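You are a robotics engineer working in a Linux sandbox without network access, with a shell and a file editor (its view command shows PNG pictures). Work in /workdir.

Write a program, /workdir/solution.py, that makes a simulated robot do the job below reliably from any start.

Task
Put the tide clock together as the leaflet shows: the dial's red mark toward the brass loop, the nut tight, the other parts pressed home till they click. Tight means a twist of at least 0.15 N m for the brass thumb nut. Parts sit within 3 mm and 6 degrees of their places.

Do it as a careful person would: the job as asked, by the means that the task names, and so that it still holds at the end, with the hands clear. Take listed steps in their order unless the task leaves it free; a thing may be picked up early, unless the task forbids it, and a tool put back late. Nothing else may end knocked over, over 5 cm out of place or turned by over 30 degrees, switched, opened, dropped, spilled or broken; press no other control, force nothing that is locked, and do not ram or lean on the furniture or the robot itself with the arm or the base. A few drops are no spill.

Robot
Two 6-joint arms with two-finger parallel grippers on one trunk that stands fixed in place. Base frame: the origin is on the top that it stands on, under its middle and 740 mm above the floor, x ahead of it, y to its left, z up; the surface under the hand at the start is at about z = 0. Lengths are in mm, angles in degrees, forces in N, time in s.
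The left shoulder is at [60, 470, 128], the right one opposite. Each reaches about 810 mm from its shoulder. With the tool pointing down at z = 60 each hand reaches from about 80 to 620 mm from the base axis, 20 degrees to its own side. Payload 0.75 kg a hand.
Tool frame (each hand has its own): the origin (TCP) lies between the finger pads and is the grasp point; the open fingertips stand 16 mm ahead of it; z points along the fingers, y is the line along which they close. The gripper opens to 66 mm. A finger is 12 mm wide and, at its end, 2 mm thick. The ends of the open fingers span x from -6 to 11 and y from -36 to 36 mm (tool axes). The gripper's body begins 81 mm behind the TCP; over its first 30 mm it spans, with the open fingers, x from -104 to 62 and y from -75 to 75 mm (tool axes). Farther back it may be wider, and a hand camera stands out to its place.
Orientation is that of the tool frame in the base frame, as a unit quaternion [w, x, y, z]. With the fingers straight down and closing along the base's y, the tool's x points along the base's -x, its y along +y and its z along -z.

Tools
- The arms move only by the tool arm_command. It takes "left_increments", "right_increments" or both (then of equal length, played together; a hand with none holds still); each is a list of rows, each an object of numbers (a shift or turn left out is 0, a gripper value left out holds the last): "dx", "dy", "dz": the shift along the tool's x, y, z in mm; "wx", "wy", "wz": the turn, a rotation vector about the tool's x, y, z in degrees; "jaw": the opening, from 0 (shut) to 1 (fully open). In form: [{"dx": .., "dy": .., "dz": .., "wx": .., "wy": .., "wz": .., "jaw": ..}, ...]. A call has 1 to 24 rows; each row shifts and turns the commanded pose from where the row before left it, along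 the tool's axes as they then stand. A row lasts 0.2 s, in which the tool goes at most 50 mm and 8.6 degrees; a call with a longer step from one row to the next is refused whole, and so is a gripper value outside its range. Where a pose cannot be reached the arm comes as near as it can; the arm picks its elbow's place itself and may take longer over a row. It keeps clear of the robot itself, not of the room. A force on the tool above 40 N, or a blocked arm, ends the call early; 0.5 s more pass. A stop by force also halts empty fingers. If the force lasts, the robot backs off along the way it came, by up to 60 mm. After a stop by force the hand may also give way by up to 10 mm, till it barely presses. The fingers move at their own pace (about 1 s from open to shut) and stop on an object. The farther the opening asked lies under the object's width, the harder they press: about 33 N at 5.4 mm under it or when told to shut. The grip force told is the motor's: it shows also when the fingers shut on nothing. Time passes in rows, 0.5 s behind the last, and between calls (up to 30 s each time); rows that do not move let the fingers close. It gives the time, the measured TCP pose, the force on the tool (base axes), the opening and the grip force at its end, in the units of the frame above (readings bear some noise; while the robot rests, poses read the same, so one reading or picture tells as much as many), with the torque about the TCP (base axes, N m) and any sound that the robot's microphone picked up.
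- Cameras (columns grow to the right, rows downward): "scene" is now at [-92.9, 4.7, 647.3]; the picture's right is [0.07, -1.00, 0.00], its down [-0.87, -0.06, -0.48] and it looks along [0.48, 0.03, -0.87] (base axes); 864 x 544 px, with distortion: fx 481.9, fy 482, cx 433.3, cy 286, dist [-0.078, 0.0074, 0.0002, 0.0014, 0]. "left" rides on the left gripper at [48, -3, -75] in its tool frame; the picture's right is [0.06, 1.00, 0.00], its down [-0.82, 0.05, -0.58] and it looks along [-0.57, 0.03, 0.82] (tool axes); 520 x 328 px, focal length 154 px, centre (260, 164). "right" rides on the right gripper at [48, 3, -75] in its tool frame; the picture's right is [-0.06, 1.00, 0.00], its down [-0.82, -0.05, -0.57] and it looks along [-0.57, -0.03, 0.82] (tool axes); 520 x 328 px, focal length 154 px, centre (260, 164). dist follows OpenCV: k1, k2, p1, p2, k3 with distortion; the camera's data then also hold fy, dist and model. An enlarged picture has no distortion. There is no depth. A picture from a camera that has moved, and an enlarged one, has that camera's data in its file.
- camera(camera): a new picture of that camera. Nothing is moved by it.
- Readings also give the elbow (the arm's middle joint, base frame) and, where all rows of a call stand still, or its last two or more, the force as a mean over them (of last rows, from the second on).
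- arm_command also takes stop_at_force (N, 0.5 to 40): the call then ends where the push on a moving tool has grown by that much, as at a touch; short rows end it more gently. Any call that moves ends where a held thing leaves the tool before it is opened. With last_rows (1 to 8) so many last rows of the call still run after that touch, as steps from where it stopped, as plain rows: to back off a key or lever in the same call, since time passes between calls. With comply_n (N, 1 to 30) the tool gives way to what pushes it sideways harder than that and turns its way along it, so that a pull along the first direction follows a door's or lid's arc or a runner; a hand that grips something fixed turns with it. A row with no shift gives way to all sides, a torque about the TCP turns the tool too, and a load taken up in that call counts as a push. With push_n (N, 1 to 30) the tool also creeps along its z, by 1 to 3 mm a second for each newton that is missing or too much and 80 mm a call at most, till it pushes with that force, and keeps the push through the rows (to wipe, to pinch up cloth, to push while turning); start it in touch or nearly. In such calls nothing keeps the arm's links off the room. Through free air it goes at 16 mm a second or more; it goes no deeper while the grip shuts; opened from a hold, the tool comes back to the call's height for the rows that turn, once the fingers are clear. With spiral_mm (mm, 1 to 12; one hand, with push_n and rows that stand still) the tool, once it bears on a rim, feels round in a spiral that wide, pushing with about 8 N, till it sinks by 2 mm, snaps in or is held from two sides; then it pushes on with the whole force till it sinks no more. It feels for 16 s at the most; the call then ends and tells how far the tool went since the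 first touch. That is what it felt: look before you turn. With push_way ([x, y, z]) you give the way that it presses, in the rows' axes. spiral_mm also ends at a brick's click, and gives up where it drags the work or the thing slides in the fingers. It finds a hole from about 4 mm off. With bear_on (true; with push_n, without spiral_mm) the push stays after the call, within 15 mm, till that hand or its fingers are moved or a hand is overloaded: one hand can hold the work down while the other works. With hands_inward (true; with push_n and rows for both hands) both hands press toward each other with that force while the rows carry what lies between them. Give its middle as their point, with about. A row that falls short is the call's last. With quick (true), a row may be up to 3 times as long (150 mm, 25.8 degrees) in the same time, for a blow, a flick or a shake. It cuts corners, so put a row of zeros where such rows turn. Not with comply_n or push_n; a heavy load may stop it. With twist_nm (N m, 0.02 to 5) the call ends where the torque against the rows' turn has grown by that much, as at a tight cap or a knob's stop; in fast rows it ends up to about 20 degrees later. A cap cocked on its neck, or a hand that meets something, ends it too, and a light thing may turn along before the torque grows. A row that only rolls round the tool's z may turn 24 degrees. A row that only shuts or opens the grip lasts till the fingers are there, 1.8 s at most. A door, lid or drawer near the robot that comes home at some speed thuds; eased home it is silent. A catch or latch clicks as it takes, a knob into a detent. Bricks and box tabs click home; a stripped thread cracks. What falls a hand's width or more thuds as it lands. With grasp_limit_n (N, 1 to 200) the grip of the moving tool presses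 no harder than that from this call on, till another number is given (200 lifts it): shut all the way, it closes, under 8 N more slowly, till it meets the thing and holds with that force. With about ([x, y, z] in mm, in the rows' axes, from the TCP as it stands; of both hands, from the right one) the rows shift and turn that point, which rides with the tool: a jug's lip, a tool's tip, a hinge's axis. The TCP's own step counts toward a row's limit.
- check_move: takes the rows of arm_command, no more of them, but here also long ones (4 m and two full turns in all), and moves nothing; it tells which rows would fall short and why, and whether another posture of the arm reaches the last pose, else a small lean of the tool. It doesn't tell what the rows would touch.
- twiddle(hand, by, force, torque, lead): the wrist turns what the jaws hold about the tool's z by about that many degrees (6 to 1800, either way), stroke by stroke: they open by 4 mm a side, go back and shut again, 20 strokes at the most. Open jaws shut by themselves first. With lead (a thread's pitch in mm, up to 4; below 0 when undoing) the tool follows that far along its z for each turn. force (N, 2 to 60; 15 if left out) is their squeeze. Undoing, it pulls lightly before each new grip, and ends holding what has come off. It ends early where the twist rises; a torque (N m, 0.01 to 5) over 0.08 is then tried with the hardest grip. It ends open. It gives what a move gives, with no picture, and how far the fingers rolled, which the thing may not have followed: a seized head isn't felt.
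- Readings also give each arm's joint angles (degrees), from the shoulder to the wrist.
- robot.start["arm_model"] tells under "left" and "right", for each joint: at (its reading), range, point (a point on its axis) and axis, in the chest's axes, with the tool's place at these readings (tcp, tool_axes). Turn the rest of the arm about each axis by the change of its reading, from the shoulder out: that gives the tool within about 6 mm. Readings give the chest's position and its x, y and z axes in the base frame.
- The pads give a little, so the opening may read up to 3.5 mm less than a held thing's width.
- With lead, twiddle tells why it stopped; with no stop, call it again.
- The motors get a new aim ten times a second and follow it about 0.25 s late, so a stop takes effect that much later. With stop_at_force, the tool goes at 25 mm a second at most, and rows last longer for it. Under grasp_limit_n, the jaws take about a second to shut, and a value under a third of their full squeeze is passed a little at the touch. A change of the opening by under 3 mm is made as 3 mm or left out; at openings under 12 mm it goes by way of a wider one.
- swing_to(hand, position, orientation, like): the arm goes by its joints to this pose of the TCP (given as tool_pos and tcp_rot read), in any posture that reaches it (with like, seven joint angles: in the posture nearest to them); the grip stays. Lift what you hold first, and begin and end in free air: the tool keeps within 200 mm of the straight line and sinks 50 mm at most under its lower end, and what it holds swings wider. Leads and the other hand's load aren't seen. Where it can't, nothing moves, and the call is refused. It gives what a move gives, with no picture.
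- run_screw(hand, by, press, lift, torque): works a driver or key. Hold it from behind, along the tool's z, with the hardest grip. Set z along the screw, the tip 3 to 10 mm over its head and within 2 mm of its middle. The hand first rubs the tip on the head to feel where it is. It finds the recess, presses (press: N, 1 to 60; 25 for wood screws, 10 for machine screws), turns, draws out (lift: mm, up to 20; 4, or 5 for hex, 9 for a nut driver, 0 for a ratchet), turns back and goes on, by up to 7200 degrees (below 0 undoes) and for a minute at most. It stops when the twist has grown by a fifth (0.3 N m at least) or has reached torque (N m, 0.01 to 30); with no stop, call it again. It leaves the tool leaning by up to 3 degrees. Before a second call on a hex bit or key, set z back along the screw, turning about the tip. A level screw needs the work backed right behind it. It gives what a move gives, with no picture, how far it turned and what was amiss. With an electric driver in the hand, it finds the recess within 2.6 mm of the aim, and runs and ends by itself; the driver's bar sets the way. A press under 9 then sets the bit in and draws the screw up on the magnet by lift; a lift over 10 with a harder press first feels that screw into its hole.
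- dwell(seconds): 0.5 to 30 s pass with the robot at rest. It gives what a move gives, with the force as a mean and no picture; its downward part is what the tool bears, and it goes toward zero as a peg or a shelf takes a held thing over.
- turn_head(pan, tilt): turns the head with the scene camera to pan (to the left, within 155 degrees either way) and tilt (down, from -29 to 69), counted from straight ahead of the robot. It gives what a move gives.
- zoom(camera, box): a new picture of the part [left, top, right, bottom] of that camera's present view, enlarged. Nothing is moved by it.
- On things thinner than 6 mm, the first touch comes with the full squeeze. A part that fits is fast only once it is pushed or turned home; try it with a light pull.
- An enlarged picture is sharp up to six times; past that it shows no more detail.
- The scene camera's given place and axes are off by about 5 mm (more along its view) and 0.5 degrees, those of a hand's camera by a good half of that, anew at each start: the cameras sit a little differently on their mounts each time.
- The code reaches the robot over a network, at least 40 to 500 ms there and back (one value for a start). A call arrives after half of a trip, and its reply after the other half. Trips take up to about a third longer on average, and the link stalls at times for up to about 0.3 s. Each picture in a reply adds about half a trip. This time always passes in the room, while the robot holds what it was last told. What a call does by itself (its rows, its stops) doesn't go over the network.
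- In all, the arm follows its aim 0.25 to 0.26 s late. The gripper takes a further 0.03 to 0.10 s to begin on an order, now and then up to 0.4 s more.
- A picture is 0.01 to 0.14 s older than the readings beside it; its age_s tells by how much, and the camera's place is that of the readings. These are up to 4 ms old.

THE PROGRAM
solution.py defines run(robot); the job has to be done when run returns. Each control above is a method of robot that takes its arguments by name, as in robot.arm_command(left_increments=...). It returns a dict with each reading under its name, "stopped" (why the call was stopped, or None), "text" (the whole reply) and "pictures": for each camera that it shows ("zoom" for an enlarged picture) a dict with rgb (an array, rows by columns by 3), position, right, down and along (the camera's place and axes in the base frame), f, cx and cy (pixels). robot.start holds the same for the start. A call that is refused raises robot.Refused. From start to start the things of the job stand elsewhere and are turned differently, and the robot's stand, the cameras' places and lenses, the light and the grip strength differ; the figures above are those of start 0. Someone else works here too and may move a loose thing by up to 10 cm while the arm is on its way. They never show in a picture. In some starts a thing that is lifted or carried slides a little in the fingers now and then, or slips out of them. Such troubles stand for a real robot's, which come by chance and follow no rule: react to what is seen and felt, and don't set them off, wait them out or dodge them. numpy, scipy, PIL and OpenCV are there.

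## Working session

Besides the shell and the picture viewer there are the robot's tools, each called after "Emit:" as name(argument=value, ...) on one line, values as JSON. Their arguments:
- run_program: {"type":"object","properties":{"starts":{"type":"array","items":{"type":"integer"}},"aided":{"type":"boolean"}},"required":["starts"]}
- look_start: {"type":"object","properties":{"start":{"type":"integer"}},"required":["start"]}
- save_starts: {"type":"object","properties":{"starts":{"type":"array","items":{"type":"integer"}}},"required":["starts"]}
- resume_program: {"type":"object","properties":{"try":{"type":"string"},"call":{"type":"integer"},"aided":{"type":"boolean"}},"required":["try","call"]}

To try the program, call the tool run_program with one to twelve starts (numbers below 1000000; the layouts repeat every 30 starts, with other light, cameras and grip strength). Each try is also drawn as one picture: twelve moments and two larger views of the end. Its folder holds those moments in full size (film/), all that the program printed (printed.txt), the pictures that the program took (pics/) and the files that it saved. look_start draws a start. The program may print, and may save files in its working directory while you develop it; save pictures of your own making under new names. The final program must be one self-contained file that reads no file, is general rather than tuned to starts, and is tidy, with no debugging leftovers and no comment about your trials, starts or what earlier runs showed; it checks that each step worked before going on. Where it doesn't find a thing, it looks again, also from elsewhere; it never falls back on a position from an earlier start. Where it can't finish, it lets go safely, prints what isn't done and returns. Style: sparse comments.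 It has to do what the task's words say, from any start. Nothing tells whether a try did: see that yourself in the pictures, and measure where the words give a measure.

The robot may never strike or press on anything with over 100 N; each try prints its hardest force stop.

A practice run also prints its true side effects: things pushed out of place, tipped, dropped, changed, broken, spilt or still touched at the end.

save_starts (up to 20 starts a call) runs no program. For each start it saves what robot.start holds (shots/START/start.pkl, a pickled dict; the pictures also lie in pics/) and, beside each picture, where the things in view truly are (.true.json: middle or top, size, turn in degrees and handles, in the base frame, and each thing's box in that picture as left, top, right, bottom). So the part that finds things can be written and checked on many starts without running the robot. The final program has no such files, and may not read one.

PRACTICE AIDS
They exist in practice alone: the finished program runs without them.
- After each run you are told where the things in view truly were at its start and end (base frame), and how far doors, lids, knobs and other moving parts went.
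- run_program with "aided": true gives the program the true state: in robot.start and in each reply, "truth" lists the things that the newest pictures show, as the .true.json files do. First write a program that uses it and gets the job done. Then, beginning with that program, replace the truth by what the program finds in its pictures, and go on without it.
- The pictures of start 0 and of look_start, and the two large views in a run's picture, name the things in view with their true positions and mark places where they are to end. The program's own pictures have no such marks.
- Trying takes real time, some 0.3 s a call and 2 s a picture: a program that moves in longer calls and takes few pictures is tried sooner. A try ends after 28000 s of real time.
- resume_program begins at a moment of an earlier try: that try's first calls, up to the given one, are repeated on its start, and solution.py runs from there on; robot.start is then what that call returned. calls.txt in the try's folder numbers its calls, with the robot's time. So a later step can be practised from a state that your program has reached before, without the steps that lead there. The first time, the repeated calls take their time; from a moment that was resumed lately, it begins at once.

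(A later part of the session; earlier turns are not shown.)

```bash
cd /workdir && awk 'NR>=368 && NR<=800' runs/033_start45/log.txt | grep -v "      step" | awk '/roll/{printf "%s:%s(%s) ", $5,$7,$NF; next} {print ""; print}' | cut -c1-900 | grep -v '^$' | head -130
```

```text
  ## bring nut call 366 t 423
    plan nut [297.  80.] -> [333.  91.] cost 0.2 left lean 0 twists [-1, -122] span 492
  ## pick left nut  call 366 t 423
    look 114 left nut sup 0.86 mark 0.86 n 104 chi 4 [1.7 0.7 -2.3 | 0.5 -0.2 -0.0] at [299.   80.9  32.9] 0.1 tilt 1   TRUE [296.  81.  32.] 44.0 180
    look 115 left nut sup 0.89 mark 0.89 n 104 chi 1 [0.1 0.1 -0.0 | 0.2 0.0 -0.0] at [298.9  80.7  32.9] 0.1 tilt 1   TRUE [296.  81.  32.] 44.0 180
    grasp nut 26.2 [-0.2 0.3 -0.4 | 1.0 0.5 0.1]
    look 116 left nut sup 0.97 mark 0.97 n 86 chi 1 [0.2 -0.4 -0.3 | -0.5 -0.1 0.0] at [299.6  79.9  55.4] 0.1 tilt 1   TRUE [297.  81.  55.] 44.0 180
    held True [-0.5 -0.0 0.2 | 0.2 -0.4 0.0] w 26.2
  ## insert left nut call 380 t 445
  ## approach left nut call 380 t 445
    look 117 left dial sup 0.89 mark 1.00 n 140 chi 0 [-0.2 -0.1 -0.1 | -0.0 0.1 -0.0] at [333.1  90.1  28.8] -94.5 tilt 0   TRUE [330.  91.  29.] -94.0 0
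    look 118 left case sup 1.00 mark -1.00 n 52 chi 0 [0.0 0.0 -0.1 | -0.0 0.0 -0.1] at [333.3  90.9  -0.1] -94.8 tilt 0   TRUE [330.  91.   0.] -94.0 0
    look 119 left nut sup 0.94 mark 0.94 n 85 chi 0 [-0.0 0.0 -0.0 | 0.3 -0.0 -0.0] at [332.1  92.2  69.2] 125.2 tilt 1   TRUE [329.  93.  68.] 169.0 179
    held True [-0.0 0.0 0.0 | -0.1 -0.3 -0.0] w 26.2
    look 120 left dial sup 0.95 mark 1.00 n 133 chi 2 [0.3 0.1 0.1 | -0.0 0.0 0.1] at [333.6  90.2  29.1] -94.5 tilt 0   TRUE [330.  91.  29.] -94.0 0
    look 121 left case sup 1.00 mark -1.00 n 52 chi 0 [0.1 0.0 0.0 | -0.0 -0.0 0.0] at [333.6  90.9   0. ] -94.7 tilt 0   TRUE [330.  91.   0.] -94.0 0
    look 122 left nut sup 0.92 mark 0.92 n 86 chi 0 [-0.0 -0.0 0.0 | 0.0 0.1 0.0] at [334.9  90.6  67.2] 125.4 tilt 0   TRUE [332.  92.  66.] 169.0 179
    held True [0.0 0.0 -0.0 | -0.1 0.0 -0.0] w 26.2
  ## screw left call 405 t 474
  ## stroke left  call 405 t 474
-121:-0.030(26.2) -112:0.123(26.2) -102:0.088(25.8) -92:0.113(25.8) -82:0.108(26.2) -72:0.097(26.2) -62:0.140(26.2) -58:0.133(26.2) -54:0.111(26.2) -44:0.102(26.2) -34:0.098(26.2) -24:0.114(26.2) -14:0.127(26.2) -4:0.136(26.2) 6:0.113(26.2) 16:0.094(26.2) 26:0.103(26.2) 36:0.109(26.2) 46:0.110(26.2) 56:0.069(25.8) 66:0.105(25.8) 76:0.093(25.8) 86:0.094(25.8) 96:0.097(25.8) 106:0.096(25.8) 116:0.107(25.8) 126:0.106(26.2) 136:0.094(26.2) 146:0.105(26.2) 156:0.079(26.2) 
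  ## release left nut call 436 t 498
  ## take_nut left call 438 t 501
-169:0.010(39.1) -166:0.056(39.1) -162:0.048(39.1) 
    look 123 left dial sup 0.93 mark 1.00 n 137 chi 2 [0.3 0.3 0.1 | -0.0 0.0 -2.1] at [333.8  90.5  29. ] -96.6 tilt 0   TRUE [331.  91.  29.] -97.0 0
    look 124 left case sup 0.91 mark 0.97 n 58 chi 16 [-0.7 -0.1 -0.1 | -0.0 0.1 1.2] at [333.2  91.1  -0. ] -94.7 tilt 0   TRUE [330.  91.   0.] -95.0 0
    look 125 left nut sup 0.73 mark 0.73 n 96 chi 11 [-0.7 -0.3 0.1 | -0.2 -0.0 -0.0] at [332.8  91.1  41.2] -94.7 tilt 0   TRUE [330.  92.  41.] -106.0 180
    grasp nut 26.9 [0.1 -0.5 -0.5 | -0.4 -0.1 0.0]
  ## stroke left  call 447 t 511
-165:0.011(26.9) -156:0.079(26.9) -146:0.090(26.9) -136:0.079(26.9) -126:0.078(26.9) -116:0.039(26.9) -106:0.082(26.9) -96:0.072(26.9) -86:0.113(26.9) -76:0.121(26.9) -66:0.114(26.9) -56:0.099(26.9) -46:0.102(26.9) -36:0.063(26.9) -26:0.088(26.9) -16:0.138(26.9) -6:0.091(26.9) 4:0.109(26.9) 14:0.112(26.9) 24:0.079(26.9) 34:0.097(26.9) 45:0.093(26.9) 54:0.060(26.9) 64:0.068(26.9) 74:0.098(26.9) 84:0.092(26.9) 94:0.088(26.9) 104:0.081(26.9) 114:0.063(26.9) 124:0.073(26.9) 134:0.103(26.9) 145:0.090(26.9) 154:0.051(26.9) 165:0.061(26.9) 
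  ## release left nut call 482 t 539
  ## take_nut left call 484 t 541
-169:-0.011(38.8) -166:0.011(38.8) -162:0.039(38.8) 
    look 126 left dial sup 0.95 mark 1.00 n 134 chi 2 [0.5 0.1 0.1 | -0.0 -0.0 -1.9] at [334.2  90.5  29. ] -98.5 tilt 0   TRUE [331.  91.  29.] -98.0 0
    look 127 left case sup 0.89 mark 0.93 n 54 chi 7 [-0.4 -0.2 -0.0 | -0.0 0.0 0.9] at [333.5  91.    0. ] -94.7 tilt 0   TRUE [330.  91.   0.] -95.0 0
    look 128 left nut sup 0.79 mark 0.79 n 97 chi 10 [-0.7 -0.6 0.0 | -0.1 -0.1 0.0] at [333.   90.8  41.1] -94.7 tilt 0   TRUE [329.  92.  41.] -75.0 180
    grasp nut 26.9 [-0.3 0.5 -0.3 | 0.1 0.0 0.0]
  ## stroke left  call 492 t 550
-165:-0.011(26.9) -156:0.119(26.9) -145:0.108(26.9) -135:0.079(26.9) -126:0.060(26.9) -115:0.061(26.9) -106:0.060(26.9) -95:0.100(26.9) -86:0.088(26.9) -76:0.121(26.9) -65:0.061(26.9) -56:0.089(26.9) -45:0.101(26.9) -36:0.110(26.9) -26:0.041(26.9) -16:0.081(26.9) -6:0.078(26.9) 4:0.068(26.9) 15:0.071(26.9) 24:0.060(26.9) 35:0.099(26.9) 44:0.109(26.9) 54:0.118(26.9) 65:0.107(26.9) 74:0.098(26.9) 84:0.038(26.9) 94:0.097(26.9) 105:0.117(26.9) 114:0.108(26.9) 124:0.085(26.9) 134:0.138(26.9) 139:0.068(26.9) 143:0.080(26.9) 153:0.101(26.9) 163:0.091(26.9) 
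  ## release left nut call 528 t 580
  ## take_nut left call 530 t 582
-169:0.000(38.8) -167:0.081(38.8) -163:0.040(38.8) 
    look 129 left dial sup 0.94 mark 1.00 n 126 chi 2 [-0.6 0.5 0.0 | 0.0 0.1 -1.8] at [333.4  90.9  28.9] -100.3 tilt 0   TRUE [330.  92.  29.] -100.0 0
    look 130 left case sup 0.91 mark 0.96 n 55 chi 2 [-0.1 -0.0 -0.1 | -0.0 0.0 0.8] at [332.9  91.4  -0.1] -94.9 tilt 0   TRUE [330.  92.   0.] -95.0 0
    look 131 left nut sup 0.74 mark 0.74 n 97 chi 3 [-0.4 0.2 0.1 | -0.1 -0.1 -0.0] at [332.6  91.9  41.2] -94.9 tilt 0   TRUE [330.  92.  41.] -42.0 180
    grasp nut 26.9 [0.9 0.0 -0.3 | 0.0 0.0 -0.1]
  ## stroke left  call 539 t 592
-165:0.018(26.9) -156:0.067(26.9) -145:0.079(26.9) -135:0.071(26.9) -126:0.039(26.9) -115:0.108(26.9) -106:0.097(26.9) -96:0.089(26.9) -86:0.078(26.9) -76:0.068(26.9) -65:0.098(26.9) -55:0.117(26.9) -45:0.080(26.9) -35:0.109(26.9) -25:0.100(26.9) -15:0.103(26.9) -5:0.090(26.9) 5:0.048(26.9) 15:0.079(26.9) 24:0.079(26.9) 35:0.087(26.9) 45:0.109(26.9) 54:0.130(26.9) 65:0.077(26.9) 75:0.098(26.9) 85:0.065(26.9) 95:0.028(26.9) 105:0.118(26.9) 115:0.087(26.9) 125:0.059(26.9) 135:0.080(26.9) 144:0.091(26.9) 155:0.091(26.9) 164:0.089(26.9) 
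  ## release left nut call 574 t 621
  ## take_nut left call 576 t 623
-169:-0.010(38.8) -166:0.020(38.8) -163:0.059(38.8) 
    look 132 left dial sup 0.94 mark 1.00 n 128 chi 1 [0.2 -0.1 0.1 | -0.0 0.0 -1.6] at [333.6  90.8  29. ] -101.9 tilt 0   TRUE [330.  92.  29.] -102.0 0
    look 133 left case sup 0.89 mark 0.93 n 54 chi 2 [0.0 0.0 -0.1 | 0.0 -0.0 0.8] at [333.1  91.3  -0.1] -94.9 tilt 0   TRUE [330.  92.   0.] -95.0 0
    look 134 left nut sup 0.73 mark 0.73 n 97 chi 3 [0.3 0.0 -0.0 | -0.1 0.1 -0.0] at [333.4  91.7  41.1] -95.0 tilt 0   TRUE [330.  93.  41.] -12.0 180
    grasp nut 26.9 [0.2 -0.1 0.1 | -0.1 0.0 -0.1]
  ## stroke left  call 585 t 633
-165:-0.010(26.9) -155:0.079(26.9) -145:0.072(26.9) -135:0.082(26.9) -125:0.079(26.9) -115:0.081(26.9) -105:0.066(26.9) -95:0.083(26.9) -86:0.068(26.9) -76:0.078(26.9) -65:0.046(26.9) -56:0.111(26.9) -45:0.077(26.9) -35:0.037(26.9) -26:0.060(26.9) -16:0.078(26.9) -6:0.089(26.9) 4:0.078(26.9) 14:0.062(26.9) 24:0.109(26.9) 34:0.110(26.9) 44:0.058(26.9) 54:0.070(26.9) 64:0.097(26.9) 74:0.083(26.9) 84:0.098(26.9) 94:0.100(26.9) 105:0.059(26.9) 114:0.079(26.9) 124:0.067(26.9) 135:0.048(26.9) 144:0.121(26.9) 154:0.098(26.9) 164:0.080(26.9) 
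  ## release left nut call 620 t 663
  ## take_nut left call 622 t 665
-169:-0.050(38.8) -166:0.021(38.8) -162:0.029(38.8) 
    look 135 left dial sup 0.95 mark 1.00 n 136 chi 2 [0.1 -0.3 0.3 | -0.1 -0.0 -1.5] at [333.7  90.5  29.2] -103.4 tilt 0   TRUE [330.  92.  29.] -103.0 0
    look 136 left case sup 0.89 mark 0.93 n 56 chi 2 [0.1 0.0 0.0 | 0.0 -0.1 0.9] at [333.2  91.1   0. ] -94.9 tilt 0   TRUE [330.  92.   0.] -95.0 0
    look 137 left nut sup 0.72 mark 0.72 n 97 chi 12 [0.7 -0.6 -0.3 | -0.1 0.1 0.0] at [334.   90.8  40.8] -94.8 tilt 0   TRUE [330.  92.  41.] 19.0 180
    grasp nut 26.9 [-0.2 0.3 0.1 | -0.0 0.2 -0.1]
  ## stroke left  call 629 t 673
-165:0.017(26.9) -155:0.080(26.9) -145:0.087(26.9) -136:0.080(26.9) -125:0.080(26.9) -116:0.091(26.9) -105:0.078(26.9) -95:0.091(26.9) -85:0.058(26.9) -76:0.070(26.9) -65:0.059(26.9) -55:0.110(26.9) -45:0.077(26.9) -35:0.088(26.9) -26:0.070(26.9) -15:0.089(26.9) -6:0.106(26.9) 5:0.048(26.9) 15:0.072(26.9) 24:0.049(26.9) 35:0.090(26.9) 44:0.097(26.9) 54:0.111(26.9) 65:0.068(26.9) 75:0.079(26.9) 85:0.100(26.9) 94:0.123(26.9) 105:0.129(26.9) 115:0.080(26.9) 125:0.080(26.9) 135:0.076(26.9) 145:0.099(26.9) 154:0.121(26.9) 165:0.030(26.9) 
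  ## release left nut call 664 t 703
  ## take_nut left call 666 t 705
-169:-0.010(38.8) -166:0.021(38.8) -163:0.020(38.8) 
    look 138 left dial sup 0.94 mark 1.00 n 135 chi 2 [-0.1 0.4 -0.0 | -0.0 0.0 -1.7] at [333.6  90.9  28.9] -105.1 tilt 0   TRUE [330.  92.  29.] -105.0 0
    look 139 left case sup 0.91 mark 0.97 n 57 chi 2 [-0.1 0.1 -0.1 | 0.0 -0.0 0.8] at [333.1  91.4  -0. ] -95.0 tilt 0   TRUE [330.  92.   0.] -95.0 0
    look 140 left nut sup 0.79 mark 0.79 n 97 chi 4 [0.5 -0.3 -0.1 | -0.1 0.1 0.0] at [333.7  91.4  41. ] -95.0 tilt 0   TRUE [331.  92.  41.] 52.0 180
    grasp nut 26.9 [-1.2 1.4 -0.1 | 0.3 0.5 -0.0]
  ## release left nut call 675 t 715
  ## take_nut left call 677 t 717
-170:-0.100(38.8) -166:0.032(38.8) -162:0.041(38.8) 
    look 141 left dial sup 0.95 mark 1.00 n 129 chi 1 [-0.2 0.0 0.0 | -0.0 0.1 -0.0] at [333.4  90.9  29. ] -105.1 tilt 0   TRUE [330.  92.  29.] -105.0 0
    look 142 left case sup 0.91 mark 0.96 n 55 chi 1 [-0.1 0.1 -0.1 | -0.0 0.0 0.1] at [332.9  91.5  -0.1] -94.9 tilt 0   TRUE [330.  92.   0.] -95.0 0
    look 143 left nut sup 0.82 mark 0.82 n 96 chi 3 [-0.2 0.1 -0.0 | -0.2 0.0 -0.0] at [332.8  91.9  41.1] -95.0 tilt 0   TRUE [330.  93.  41.] 53.0 180
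    grasp nut 26.9 [0.4 -0.1 -0.2 | -0.2 0.3 0.3]
  ## stroke left  call 685 t 724
-165:0.030(26.9) -156:0.080(26.9) -145:0.082(26.9) -136:0.051(26.5) -126:0.092(26.5) -116:0.076(26.5) -106:0.078(26.5) -96:0.059(26.5) -86:0.107(26.5) -76:0.089(26.2) -65:0.069(26.2) -56:0.072(26.2) -46:0.039(26.2) -36:0.081(26.2) -26:0.053(26.2) -16:0.046(25.8) -5:0.090(25.8) 4:0.072(25.8) 14:0.069(25.8) 24:0.081(25.8) 34:0.060(25.8) 44:0.049(25.8) 55:0.070(25.8) 64:0.039(25.8) 74:0.090(25.8) 84:0.081(25.8) 94:0.030(25.8) 104:0.059(25.8) 114:0.094(25.8) 124:0.070(25.8) 134:0.091(25.8) 144:0.122(25.8) 154:0.060(25.8) 164:0.069(25.8) 
  ## release left nut call 720 t 752
  ## take_nut left call 722 t 754
-170:-0.040(39.1) -166:0.080(39.1) -163:-0.002(39.1) 
    look 144 left dial sup 0.94 mark 1.00 n 133 chi 1 [0.1 0.5 0.1 | -0.0 -0.0 -1.5] at [333.4  91.4  29.1] -106.7 tilt 0   TRUE [330.  92.  29.] -107.0 0
    look 145 left case sup 0.91 mark 0.96 n 53 chi 1 [-0.0 -0.0 -0.0 | -0.0 -0.0 0.7] at [332.9  91.9   0. ] -95.0 tilt 0   TRUE [330.  92.   0.] -95.0 0
    look 146 left nut sup 0.78 mark 0.78 n 97 chi 5 [0.3 -0.2 -0.1 | -0.1 0.1 0.0] at [333.2  92.1  41. ] -95.0 tilt 0   TRUE [330.  93.  41.] 94.0 180
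    grasp nut 26.2 [-0.3 -0.6 -0.1 | -0.1 0.1 -0.1]
  ## stroke left  call 734 t 768
-165:0.019(26.2) -156:0.091(26.2) -146:0.101(26.2) -136:0.098(26.2) -126:0.090(26.2) -116:0.070(26.2) -106:0.062(26.2) -96:0.083(26.2) -86:0.122(26.2) -76:0.044(26.2) -66:0.054(26.2) -56:0.074(26.2) -46:0.061(26.2) -36:0.121(26.2) -26:0.091(26.2) -16:0.045(26.2) -6:0.070(26.2) 4:0.081(26.2) 14:0.052(26.2) 24:0.064(26.2) 34:0.094(26.2) 44:0.062(26.2) 54:0.069(26.2) 64:0.128(26.2) 68:0.109(26.2) 73:0.091(26.2) 82:0.091(26.2) 92:0.052(26.2) 102:0.091(26.2) 112:0.052(26.2) 122:0.067(25.8) 132:0.082(25.8) 142:0.078(26.2) 152:0.078(26.2) 162:0.080(26.2) 
  ## release left nut call 770 t 797
  ## take_nut left call 772 t 800
-170:-0.020(39.1) -166:0.040(39.1) -163:0.049(39.1) 
    look 147 left dial sup 0.93 mark 1.00 n 130 chi 2 [-0.0 0.1 -0.0 | -0.0 0.0 -2.2] at [333.4  91.5  28.9] -108.9 tilt 0   TRUE [330.  92.  29.] -109.0 0
    look 148 left case sup 0.91 mark 0.96 n 55 chi 3 [-0.2 -0.1 -0.1 | -0.0 0.0 1.0] at [332.7  92.   -0.1] -95.2 tilt 0   TRUE [330.  92.   0.] -95.0 0
    look 149 left nut sup 0.76 mark 0.76 n 96 chi 6 [-0.6 -0.3 0.0 | -0.1 -0.1 0.0] at [332.2  92.   41.1] -95.2 tilt 0   TRUE [329.  93.  41.] 126.0 180
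    grasp nut 26.2 [0.0 -0.2 0.3 | -0.2 0.1 0.1]
  ## stroke left  call 784 t 813
-165:0.012(26.2) -156:0.108(26.2) -146:0.103(26.2) 
```

```bash
cd /workdir && awk 'NR>=254 && NR<=400' runs/033_start49/log.txt | grep -v "      roll" | cut -c1-200 | head -110; echo; awk 'NR>=277 && NR<=408' runs/033_start45/log.txt | grep -E "nut|step" | cut -c1-200 | head -100
```

```text
===== nut
CHECKPOINT nut call 255
  ## locate case call 256 t 310
    look 77 scene dial sup 1.00 mark 1.00 n 166 chi 2 [0.2 -0.1 0.1 | 0.0 -0.1 0.0] at [400.4  10.9  28.9] -89.7 tilt 0   TRUE [398.  11.  29.] -90.0 0
    look 78 scene case sup 0.95 mark 1.00 n 110 chi 2 [0.0 -0.0 -0.0 | -0.0 -0.0 0.0] at [400.1  11.7  -0. ] -89.9 tilt 0   TRUE [398.  12.   0.] -90.0 0
  ## locate nut call 257 t 310
    look 79 scene nut sup 0.92 mark 0.92 n 104 chi 4 [-0.0 0.0 0.0 | -0.0 0.0 -0.0] at [316.2 345.    0. ] -0.0 tilt 0   TRUE [316. 345.   0.] -49.0 0
  ## bring nut call 258 t 310
    plan nut [316. 345.] -> [400.  12.] cost 2.6 left lean 0 twists [-7, -124] span 591
  ## pick left nut  call 258 t 310
    look 80 left nut sup 0.72 mark 0.72 n 104 chi 8 [0.1 -0.2 -1.0 | -0.1 0.1 0.0] at [316.4 344.9  -1. ] -0.0 tilt 0   TRUE [316. 345.   0.] -49.0 0
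    look 81 left nut sup 0.70 mark 0.70 n 104 chi 2 [0.3 0.1 0.1 | 0.0 0.0 0.0] at [316.8 345.2   0. ] -0.0 tilt 0   TRUE [316. 345.   0.] -49.0 0
      step 265 l [0.6 -0.1 0.0 | 0.2 0.2 -0.4] z 19.3 F [-0.6  0.4  1.7]
      step 266 l [0.4 -1.1 0.6 | 0.0 0.5 -0.2] z 17.8 F [-0.2  0.4  1.6]
      step 267 l [0.0 0.1 0.4 | 0.2 0.4 -0.4] z 17.6 F [ 0.3 -0.5  1.4]
    grasp nut 26.8 [-1.0 0.9 -0.2 | 0.4 1.0 -0.2]
    look 82 left nut sup 0.88 mark 0.88 n 85 chi 5 [-0.6 0.3 1.0 | 1.3 0.5 -0.0] at [314.7 348.1  26.2] -0.2 tilt 2   TRUE [314. 348.  25.] -49.0 1
    held True [0.7 0.1 -0.8 | -1.0 1.0 -0.0] w 26.8
  ## insert left nut call 270 t 325
  ## approach left nut call 270 t 325
nut: INJECTED drop at [376. 242.  73.]
  ## locate nut call 279 t 338
  ## survey scene  nut call 280 t 338
    look 83 scene nut sup 0.93 mark 0.93 n 104 chi 2 [-0.4 -0.4 1.8 | -0.3 0.5 0.0] at [341.7 256.8   1.8] 0.0 tilt 1 probe  TRUE [342. 258.   0.] 19.0 180
    look 84 scene nut sup 0.74 mark 0.74 n 104 chi 2 [-0.0 0.1 -0.2 | -4.5 7.9 -0.3] at [339.3 255.3  13.3] -60.3 tilt 81 probe  TRUE [342. 258.   0.] 19.0 180
    look 85 scene nut sup 0.91 mark 0.91 n 104 chi 2 [-1.5 -0.9 2.1 | 0.1 0.4 0.0] at [340.2 255.9   4. ] 0.0 tilt 1   TRUE [342. 258.   0.] 19.0 180
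  ## locate case call 282 t 338
    look 86 scene dial sup 0.98 mark 1.00 n 166 chi 1 [0.1 -0.0 0.0 | -0.0 -0.0 0.0] at [400.5  10.9  28.9] -89.7 tilt 0   TRUE [398.  11.  29.] -90.0 0
    look 87 scene case sup 0.95 mark 1.00 n 110 chi 2 [-0.0 -0.0 -0.0 | -0.0 -0.0 -0.0] at [400.2  11.7  -0. ] -89.9 tilt 0   TRUE [398.  12.   0.] -90.0 0
  ## bring nut call 283 t 338
    plan nut [340. 256.] -> [400.  12.] cost 2.6 left lean 0 twists [3, -124] span 591
  ## pick left nut  call 283 t 338
    look 88 left nut sup 0.62 mark 0.62 n 104 chi 11 [3.2 1.4 -4.6 | -0.0 -1.1 -0.0] at [343.4 257.3  -0.6] -0.0 tilt 0   TRUE [342. 258.   0.] 19.0 180
    look 89 left nut sup 0.73 mark 0.73 n 104 chi 12 [0.3 -0.1 -1.5 | -0.1 -0.3 0.0] at [343.6 257.5  -1.9] 0.0 tilt 0   TRUE [342. 258.   0.] 19.0 180
      step 290 l [-0.7 -0.9 0.1 | 0.3 -0.3 -0.4] z 29.1 F [0.1 1.2 0.6]
      step 291 l [-1.1 -0.5 0.2 | 0.1 0.0 0.2] z 29.2 F [0.  0.2 0.2]
      step 292 l [1.4 0.3 0.3 | 0.1 -0.5 -0.0] z 29.3 F [ 0.   0.  -0.2]
      step 293 l [0.1 -0.8 0.4 | 0.0 -0.2 0.1] z 29.4 F [ 1.1 -0.5 -0.5]
      step 294 l [-0.4 1.0 -1.3 | 0.5 0.1 -0.1] z 25.7 F [-2.9  1.   1.6]
      step 295 l [0.9 -1.5 0.2 | -0.1 -0.1 0.1] z 23.3 F [-0.4  0.8  1.6]
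      step 296 l [-1.6 1.2 0.3 | 0.9 0.7 -0.0] z 21.1 F [-2.2  0.6  0. ]
      step 297 l [0.3 -0.9 0.2 | 0.4 0.4 0.0] z 18.8 F [-1.6  1.6  0.3]
      step 298 l [0.6 -1.0 0.6 | 0.5 0.4 0.0] z 16.9 F [-0.4  0.8  1.1]
      step 299 l [0.4 -0.7 0.9 | 0.6 0.6 0.1] z 16.9 F [-1.  -0.3 -0.4]
      step 300 l [-0.5 -0.3 0.9 | 0.6 0.8 0.1] z 16.9 F [-2.3  1.5  0.3]
      step 301 l [-0.5 -0.2 0.8 | 0.7 0.9 0.1] z 16.8 F [-2.9  1.3 -0.4]
      step 302 l [0.6 -0.8 0.8 | 0.6 0.6 0.1] z 16.8 F [-1.1  0.6  0.8]
      step 303 l [1.1 -0.2 0.6 | 0.8 0.5 -0.2] z 16.6 F [-0.1 -0.1 -0.2]
      step 304 l [-0.2 -0.0 0.9 | 0.7 0.7 0.1] z 16.9 F [ 0.2  0.1 -0.5]
    grasp nut 26.8 [-0.5 -0.5 0.9 | 0.5 0.9 0.0]
    look 90 left nut sup 0.90 mark 0.90 n 84 chi 13 [-0.7 0.7 2.0 | 1.0 0.7 -0.0] at [344.1 257.5  25.1] -0.0 tilt 1   TRUE [343. 257.  25.] 19.0 180
    held True [0.9 0.1 -1.6 | -0.3 1.2 0.0] w 26.8
  ## insert left nut call 307 t 368
  ## approach left nut call 307 t 368
    look 91 left dial sup 0.91 mark 1.00 n 116 chi 0 [0.1 0.0 0.1 | -0.0 0.0 0.1] at [400.5  10.9  28.9] -89.6 tilt 0   TRUE [398.  11.  29.] -90.0 0
    look 92 left case sup 1.00 mark -1.00 n 41 chi 1 [0.0 0.0 -0.1 | 0.0 -0.0 -0.0] at [400.3  11.7  -0.1] -89.8 tilt 0   TRUE [398.  12.   0.] -90.0 0
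    look 93 left nut sup 0.88 mark 0.88 n 83 chi 4 [0.1 -0.1 0.6 | 0.4 -0.7 0.0] at [402.5  12.5  70.5] 110.1 tilt 2   TRUE [400.  12.  70.] 129.0 178
    held True [0.0 -0.1 -0.5 | 0.5 -0.6 -0.0] w 26.8
    look 94 left dial sup 0.90 mark -1.00 n 101 chi 1 [-0.1 -0.2 0.1 | -0.0 0.0 -0.0] at [400.4  10.7  29. ] -89.6 tilt 0   TRUE [398.  11.  29.] -90.0 0
    look 95 left case sup 0.97 mark -1.00 n 39 chi 0 [-0.0 0.0 -0.0 | 0.0 -0.0 -0.0] at [400.2  11.6  -0. ] -89.8 tilt 0   TRUE [398.  12.   0.] -90.0 0
    look 96 left nut sup 0.93 mark 0.93 n 84 chi 1 [0.0 -0.1 0.2 | -0.2 -0.4 0.0] at [400.1  11.6  61.7] 110.3 tilt 0   TRUE [398.  12.  61.] 129.0 180
    held True [0.1 -0.1 -0.2 | 0.4 0.0 -0.0] w 26.8
      step 316 l [-0.5 1.1 0.7 | 0.4 -0.1 0.1] z 60.8 F [-4.2  5.5 -1.4]
      step 317 l [0.9 -0.4 2.6 | 0.0 -0.3 0.1] z 62.6 F [-4.6  5.1 -0.9]
      step 318 l [-0.0 0.1 0.7 | 0.1 -0.0 0.1] z 60.8 F [-4.7  5.8 -1.6]
      step 319 l [0.7 -1.1 2.0 | -0.1 -0.2 0.1] z 60.3 F [-2.   2.4 -0.3]
      step 320 l [-0.1 0.5 -1.2 | 0.7 0.1 0.1] z 56.6 F [-4.4  4.8 -0.3]
      step 321 l [1.7 -1.4 2.3 | 0.1 -0.3 0.1] z 56.3 F [-4.1  5.4 -0.7]
      step 322 l [0.1 0.2 0.5 | 0.6 0.2 0.1] z 54.3 F [-2.2  3.3 -0.9]
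      step 323 l [0.2 0.1 0.0 | 0.9 0.4 0.1] z 51.8 F [-2.3  3.2 -1.3]
      step 324 l [1.5 -1.1 2.3 | 0.6 0.1 0.1] z 51.6 F [-1.   2.1 -0.2]
      step 325 l [0.7 -0.4 0.6 | 0.8 0.3 0.1] z 49.7 F [-2.9  3.4 -0.9]
      step 326 l [-0.3 -0.4 -3.1 | 1.0 0.8 0.2] z 44.1 F [ 1.5 -2.9  0. ]
      step 327 l [0.3 0.2 1.3 | 1.2 0.7 0.2] z 42.9 F [-4.   4.6 -0.8]
      step 328 l [0.6 -0.2 2.2 | 1.2 0.5 0.2] z 42.5 F [-2.8  2.6  0.9]
      step 329 l [0.4 -0.1 1.7 | 1.2 0.5 0.2] z 41.7 F [ 0.2 -1.9  5.8]
      step 330 l [0.4 -0.2 2.4 | 1.2 0.5 0.2] z 41.6 F [ 0.9 -1.6  5.7]
      step 331 l [0.4 -0.2 2.5 | 1.1 0.5 0.2] z 41.6 F [ 0.9 -2.   6.2]
  ## screw left call 331 t 398
  ## stroke left  call 331 t 398
  ## release left nut call 364 t 425
  ## take_nut left call 366 t 427
    look 97 left dial sup 0.93 mark 1.00 n 109 chi 6 [0.4 -0.5 0.1 | -0.1 -0.1 -3.3] at [400.8  10.3  28.9] -92.9 tilt 0   TRUE [398.  11.  29.] -93.0 0
    look 98 left case sup 0.89 mark 1.00 n 35 chi 10 [0.3 0.2 -0.1 | 0.0 -0.1 1.7] at [400.9  11.3  -0.1] -89.9 tilt 0   TRUE [398.  12.   0.] -90.0 0
    look 99 left nut sup 0.83 mark 0.83 n 96 chi 9 [0.5 0.3 -0.3 | -0.3 0.0 -0.0] at [401.2  11.6  40.8] -90.0 tilt 0   TRUE [398.  12.  41.] -156.0 180
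      step 372 l [0.5 0.4 -2.4 | 0.8 0.3 0.3] z 50.4 F [ 5.8 -6.8  0. ]
      step 373 l [1.1 0.9 1.3 | 0.7 -0.0 0.2] z 54.0 F [ 3.7 -4.7 -0.3]
      step 374 l [0.8 0.1 -1.7 | 0.5 0.0 0.2] z 51.0 F [ 2.8 -1.6  1. ]
      step 375 l [-0.3 1.4 -1.4 | 0.8 0.2 0.1] z 51.3 F [ 2.8 -4.  -0.7]
      step 376 l [1.0 -0.8 -0.8 | 0.3 -0.3 0.1] z 51.9 F [ 4.9 -5.5  0.8]
      step 377 l [-1.6 1.9 -0.9 | 0.8 0.3 -0.0] z 51.9 F [ 1.5 -0.7 -1.3]
      step 378 l [-0.1 -0.5 -1.7 | 0.1 -0.1 -0.0] z 51.0 F [ 2.8 -2.9 -1.7]
      step 379 l [-1.4 0.6 0.3 | 0.2 0.0 -0.0] z 53.0 F [ 3.5 -7.4 -0.7]
      step 380 l [-0.8 0.9 -0.0 | 0.2 -0.2 -0.0] z 52.7 F [-0.2  1.3  0.3]
      step 381 l [0.1 -0.1 -0.1 | -0.1 -0.3 -0.0] z 52.7 F [ 1.4 -1.6  0.4]
    grasp nut 26.7 [-0.7 0.4 0.1 | -0.0 -0.1 -0.0]
  ## stroke left  call 382 t 447

  ## bring nut call 276 t 321
    plan nut [137. 114.] -> [333.  91.] cost 0.2 left lean 0 twists [-1, -122] span 492
  ## pick left nut  call 276 t 321
    look 78 left nut sup 0.77 mark 0.77 n 104 chi 2 [0.3 0.1 -0.0 | 0.1 -0.0 0.0] at [137.1 113.6  -0. ] 0.0 tilt 0   TRUE [134. 114.   0.] -27.0 0
    look 79 left nut sup 0.70 mark 0.70 n 104 chi 4 [0.1 0.0 0.3 | 0.1 0.0 -0.0] at [136.9 113.6   0.3] -0.0 tilt 0   TRUE [134. 114.   0.] -27.0 0
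      step 283 l [0.2 1.4 -2.0 | 0.0 -0.1 0.1] z 17.3 F [ 0.2  2.  -0.1]
      step 284 l [0.0 -0.5 0.7 | -0.4 -0.0 0.2] z 18.0 F [-1.  -0.1  0.2]
    grasp nut 26.5 [-0.1 -0.7 0.8 | -0.4 -0.0 0.2]
    look 80 left nut sup 0.91 mark 0.91 n 85 chi 3 [0.2 -0.0 0.5 | 1.2 -0.8 -0.0] at [137.4 113.7  26.4] -0.2 tilt 2   TRUE [134. 113.  26.] -27.0 0
  ## insert left nut call 287 t 335
  ## approach left nut call 287 t 335
nut: stopped in row 4 (left hand): the held thing left the tool; the commanded pose is now the measured one
  ## locate nut call 293 t 344
  ## survey scene  nut call 294 t 344
    look 81 scene nut sup 0.87 mark 0.87 n 104 chi 1 [0.6 0.5 -1.6 | -0.6 2.9 -0.0] at [139.4 114.5  -1.6] -0.0 tilt 3 probe  TRUE [136. 115.   0.] -39.0 0
    look 82 scene nut sup 0.55 mark 0.55 n 104 chi 19 [6.0 3.6 0.4 | -8.4 18.6 -8.1] at [139.5 114.5  13.9] -68.7 tilt 70 probe BAD TRUE [136. 115.   0.] -39.0 0
    look 83 scene nut sup 0.88 mark 0.88 n 104 chi 0 [-0.1 0.0 0.1 | 0.5 0.3 -0.0] at [139.3 114.5  -1.5] 0.0 tilt 3   TRUE [136. 115.   0.] -39.0 0
  ## bring nut call 297 t 344
    plan nut [139. 114.] -> [333.  91.] cost 0.4 left lean 0 twists [-56, -122] span 492
  ## pick left nut  call 297 t 344
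    look 86 left nut sup 0.81 mark 0.81 n 104 chi 8 [-0.3 -0.2 1.8 | -1.0 -0.4 0.0] at [139.1 114.3   0.3] -0.0 tilt 3   TRUE [136. 115.   0.] -39.0 0
    look 87 left nut sup 0.79 mark 0.79 n 104 chi 8 [-0.1 -0.3 0.1 | -0.7 -0.5 0.0] at [138.7 113.8   0.2] -0.1 tilt 3   TRUE [136. 115.   0.] -39.0 0
      step 304 l [0.4 -0.3 1.0 | 0.4 -0.2 0.1] z 31.4 F [-0.1 -0.2  1.5]
      step 305 l [0.1 0.5 -1.2 | 0.8 0.0 0.1] z 27.7 F [-0.4  1.   1.2]
      step 306 l [0.2 0.1 -0.3 | 0.8 0.0 0.1] z 24.9 F [-0.7  1.1  0.3]
      step 307 l [-0.0 -0.2 -0.4 | 1.0 0.1 0.1] z 21.9 F [-0.5  0.6  0.2]
      step 308 l [0.3 -0.9 0.5 | 1.0 0.1 -0.0] z 19.9 F [-0.3 -0.6  1.9]
      step 309 l [0.1 -0.2 1.5 | 1.2 0.1 -0.0] z 18.9 F [1.1 0.5 0.7]
      step 310 l [0.1 -0.0 0.0 | 1.4 0.0 -0.0] z 17.4 F [0.5 0.2 1. ]
    grasp nut 26.2 [0.2 1.0 -0.9 | 1.8 0.1 -0.1]
    look 88 left nut sup 0.94 mark 0.94 n 84 chi 4 [-0.0 -0.0 0.4 | 1.1 -1.3 0.0] at [140.2 116.3  23.8] 0.1 tilt 1   TRUE [137. 117.  23.] -39.0 0
  ## insert left nut call 313 t 365
  ## approach left nut call 313 t 365
nut: INJECTED drop at [311.  90.  72.]
  ## locate nut call 322 t 379
  ## survey scene  nut call 323 t 379
    look 89 scene nut sup 0.92 mark 0.92 n 104 chi 1 [0.3 0.4 0.3 | 2.6 3.2 -0.0] at [160.5  53.3   0.3] -0.0 tilt 4 probe  TRUE [158.  53.   0.] 38.0 0
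    look 90 scene nut sup 0.41 mark 0.41 n 104 chi 2 [0.8 1.5 -0.8 | 1.0 -4.6 -10.9] at [155.7  52.2  12.7] -81.5 tilt 95 probe BAD TRUE [158.  53.   0.] 38.0 0
    look 91 scene nut sup 0.91 mark 0.91 n 104 chi 0 [0.1 0.0 -0.3 | -0.1 0.2 -0.0] at [160.6  53.3   0. ] -0.0 tilt 4   TRUE [158.  53.   0.] 38.0 0
  ## bring nut call 326 t 379
    plan nut [161.  53.] -> [333.  91.] cost 0.2 left lean 0 twists [3, -122] span 492
  ## pick left nut  call 326 t 379
    look 94 left nut sup 0.81 mark 0.81 n 104 chi 6 [0.1 0.2 1.2 | -0.3 -0.6 0.0] at [160.7  53.6   1.2] -0.0 tilt 4   TRUE [158.  53.   0.] 38.0 0
    look 95 left nut sup 0.74 mark 0.74 n 104 chi 9 [0.3 -0.2 0.2 | -0.2 -0.9 0.0] at [160.6  53.1   1.1] -0.0 tilt 3   TRUE [158.  53.   0.] 38.0 0
      step 333 l [0.3 0.2 0.5 | 0.3 -0.2 0.2] z 31.8 F [-1.   1.6  1.4]
      step 334 l [0.2 -0.0 0.2 | 0.3 -0.2 0.2] z 29.5 F [-1.   1.2 -0.2]
      step 335 l [-0.0 1.0 -1.8 | 0.9 -0.1 0.2] z 25.1 F [ 0.3  3.6 -0.3]
      step 336 l [-0.0 0.7 -0.2 | 1.2 -0.0 0.1] z 22.4 F [0.2 3.8 1.2]
      step 337 l [0.2 -1.0 0.9 | 1.1 -0.1 0.1] z 20.8 F [-0.4  3.7  0.3]
      step 338 l [0.3 -1.7 2.8 | 0.9 -0.1 -0.1] z 21.1 F [-0.6  1.3  0.8]
      step 339 l [-1.5 -0.3 -0.7 | 1.5 0.6 0.1] z 17.9 F [-0.9  3.7  0.3]
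      step 340 l [1.7 -3.9 1.4 | -0.5 -0.6 -0.4] z 19.6 F [-0.1 -2.3 -0.2]
      step 341 l [-0.9 -0.5 -0.0 | 0.4 0.0 0.0] z 18.2 F [ 0.4 -0.9  1. ]
      step 342 l [-0.5 0.7 -0.0 | 0.6 -0.0 -0.1] z 18.2 F [ 1.1 -2.5 -1.4]
      step 343 l [-0.8 0.4 0.1 | 0.5 0.1 -0.1] z 18.3 F [ 0.3 -0.5 -1.1]
      step 344 l [0.0 0.5 0.2 | 0.4 0.1 -0.1] z 18.4 F [-0.1 -0.5 -0.6]
    grasp nut 26.9 [0.1 0.1 0.2 | 0.3 0.1 0.0]
    look 96 left nut sup 0.90 mark 0.90 n 87 chi 8 [0.3 -0.4 -0.4 | -1.6 -2.3 3.1] at [160.6  54.7  23.5] 3.5 tilt 0 slip5  TRUE [158.  55.  23.] 38.0 0
  ## insert left nut call 347 t 406
  ## approach left nut call 347 t 406
nut: INJECTED drop at [333.  90.  73.]
  ## locate nut call 356 t 423
  ## survey scene  nut call 357 t 423
    look 97 scene nut sup 0.30 mark 0.30 n 104 chi 9 [-0.3 2.6 -1.6 | 12.6 9.6 0.0] at [ 553.9 -391.4   -1.6] 0.0 tilt 16 probe BAD TRUE [296.  81.  32.] 44.0 180
    look 98 scene nut sup 0.42 mark 0.42 n 104 chi 4 [-0.5 1.0 -0.4 | 10.2 -3.9 -2.4] at [ 547.1 -401.4   13.1] 158.2 tilt 79 probe BAD TRUE [296.  81.  32.] 44.0 180
    look 99 scene nut sup 0.13 mark 0.13 n 104 chi 5 [0.1 0.2 0.0 | -9.2 1.8 -0.0] at [-52.5 569.5   0. ] -0.0 tilt 9 probe BAD TRUE [296.  81.  32.] 44.0 180
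    look 100 scene nut sup 0.27 mark 0.27 n 78 chi 0 [-0.3 -0.2 -0.2 | -0.0 -3.2 2.2] at [-23.1 594.9  13.3] -90.0 tilt 93 probe BAD TRUE [296.  81.  32.] 44.0 180
    look 101 scene nut sup 0.25 mark 0.25 n 104 chi 9 [1.2 -2.1 -1.9 | 11.5 -11.4 0.1] at [ 29.6 598.4  -1.9] 0.1 tilt 16 probe BAD TRUE [296.  81.  32.] 44.0 180
    look 102 scene nut sup 0.00 mark -1.00 n 0 chi 0 [0.0 0.0 0.0 | 0.0 0.0 0.0] at [ 62.8 610.9  13.5] -92.1 tilt 90 probe BAD TRUE [296.  81.  32.] 44.0 180
    look 103 scene nut sup 0.33 mark 0.33 n 104 chi 7 [-0.7 1.7 -1.6 | -5.9 13.4 0.0] at [201.9 -85.3  -1.6] 0.0 tilt 15 probe BAD TRUE [296.  81.  32.] 44.0 180
    look 104 scene nut sup 0.38 mark 0.38 n 104 chi 1 [1.0 0.6 0.3 | 0.0 -4.8 3.7] at [196.  -82.7  13.8] -88.5 tilt 95 probe BAD TRUE [296.  81.  32.] 44.0 180
    look 105 scene nut sup 0.32 mark 0.32 n 104 chi 25 [-12.0 -1.7 -6.2 | -3.3 12.1 -0.2] at [204.2 -47.6  -6.2] -0.2 tilt 13 probe BAD TRUE [296.  81.  32.] 44.0 180
    look 106 scene nut sup 0.38 mark 0.38 n 104 chi 1 [0.1 0.5 0.2 | 0.4 -4.8 -6.0] at [196.1 -56.6  13.6] -87.3 tilt 95 probe BAD TRUE [296.  81.  32.] 44.0 180
    look 107 scene nut sup 0.47 mark 0.47 n 99 chi 3 [-0.2 2.7 -0.2 | -1.7 8.3 0.1] at [321.4  89.9  48.3] 0.1 tilt 8 probe BAD TRUE [296.  81.  32.] 44.0 180
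    look 108 scene nut sup 0.43 mark 0.43 n 104 chi 12 [-1.1 -3.7 0.1 | -10.8 -2.2 26.2] at [316.3  82.3  54.5] 20.7 tilt 79 probe BAD TRUE [296.  81.  32.] 44.0 180
    look 109 scene nut sup 0.96 mark 0.96 n 104 chi 16 [1.8 1.2 -1.5 | 10.8 -19.7 0.0] at [296.6  80.   36.2] 0.1 tilt 1 probe  TRUE [296.  81.  32.] 44.0 180
    look 110 scene nut sup 0.40 mark 0.40 n 104 chi 3 [0.9 -1.7 -0.1 | -5.6 3.8 -9.0] at [299.9  84.5  45.4] -37.1 tilt 83 probe BAD TRUE [296.  81.  32.] 44.0 180
    look 111 scene nut sup 0.98 mark 0.98 n 104 chi 0 [0.7 0.2 -1.1 | 0.1 -0.1 0.0] at [297.3  80.2  35.1] 0.1 tilt 1   TRUE [296.  81.  32.] 44.0 180
  ## bring nut call 366 t 423
    plan nut [297.  80.] -> [333.  91.] cost 0.2 left lean 0 twists [-1, -122] span 492
  ## pick left nut  call 366 t 423
    look 114 left nut sup 0.86 mark 0.86 n 104 chi 4 [1.7 0.7 -2.3 | 0.5 -0.2 -0.0] at [299.   80.9  32.9] 0.1 tilt 1   TRUE [296.  81.  32.] 44.0 180
    look 115 left nut sup 0.89 mark 0.89 n 104 chi 1 [0.1 0.1 -0.0 | 0.2 0.0 -0.0] at [298.9  80.7  32.9] 0.1 tilt 1   TRUE [296.  81.  32.] 44.0 180
      step 373 l [-0.2 0.1 -0.1 | 0.2 -0.1 -0.0] z 59.8 F [-1.3  0.   0.7]
      step 374 l [-0.9 0.9 -1.8 | 0.7 0.4 0.1] z 55.6 F [-2.6  2.6  0.5]
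      step 375 l [-0.4 -0.1 0.6 | 0.5 0.4 0.1] z 53.7 F [-1.8  2.7  0.9]
      step 376 l [0.1 -0.7 1.0 | 0.5 0.4 0.1] z 52.2 F [-1.5  1.5  0.9]
      step 377 l [-0.2 0.3 -0.2 | 1.0 0.5 0.1] z 50.0 F [-2.6  3.9  1.5]
    grasp nut 26.2 [-0.2 0.3 -0.4 | 1.0 0.5 0.1]
    look 116 left nut sup 0.97 mark 0.97 n 86 chi 1 [0.2 -0.4 -0.3 | -0.5 -0.1 0.0] at [299.6  79.9  55.4] 0.1 tilt 1   TRUE [297.  81.  55.] 44.0 180
  ## insert left nut call 380 t 445
  ## approach left nut call 380 t 445
    look 119 left nut sup 0.94 mark 0.94 n 85 chi 0 [-0.0 0.0 -0.0 | 0.3 -0.0 -0.0] at [332.1  92.2  69.2] 125.2 tilt 1   TRUE [329.  93.  68.] 169.0 179
    look 122 left nut sup 0.92 mark 0.92 n 86 chi 0 [-0.0 -0.0 0.0 | 0.0 0.1 0.0] at [334.9  90.6  67.2] 125.4 tilt 0   TRUE [332.  92.  66.] 169.0 179
      step 389 l [0.2 0.5 -0.4 | 0.1 -0.1 0.2] z 59.7 F [-0.1 -0.9  1.1]
      step 390 l [0.1 1.0 -0.6 | 0.2 -0.0 0.0] z 59.5 F [ 0.2 -0.2 -1.1]
      step 391 l [0.1 0.9 -0.2 | 0.2 -0.0 0.0] z 59.9 F [ 0.9 -0.2 -0.7]
      step 392 l [0.5 -0.1 0.0 | -0.0 -0.1 0.1] z 60.1 F [ 1.4 -0.3 -0.7]
      step 393 l [-0.0 1.1 -0.5 | 0.5 0.1 0.1] z 57.1 F [-2.1  2.3 -0.1]
      step 394 l [0.5 0.5 1.6 | 0.4 0.0 0.0] z 56.2 F [-1.8  2.9  0.3]
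```

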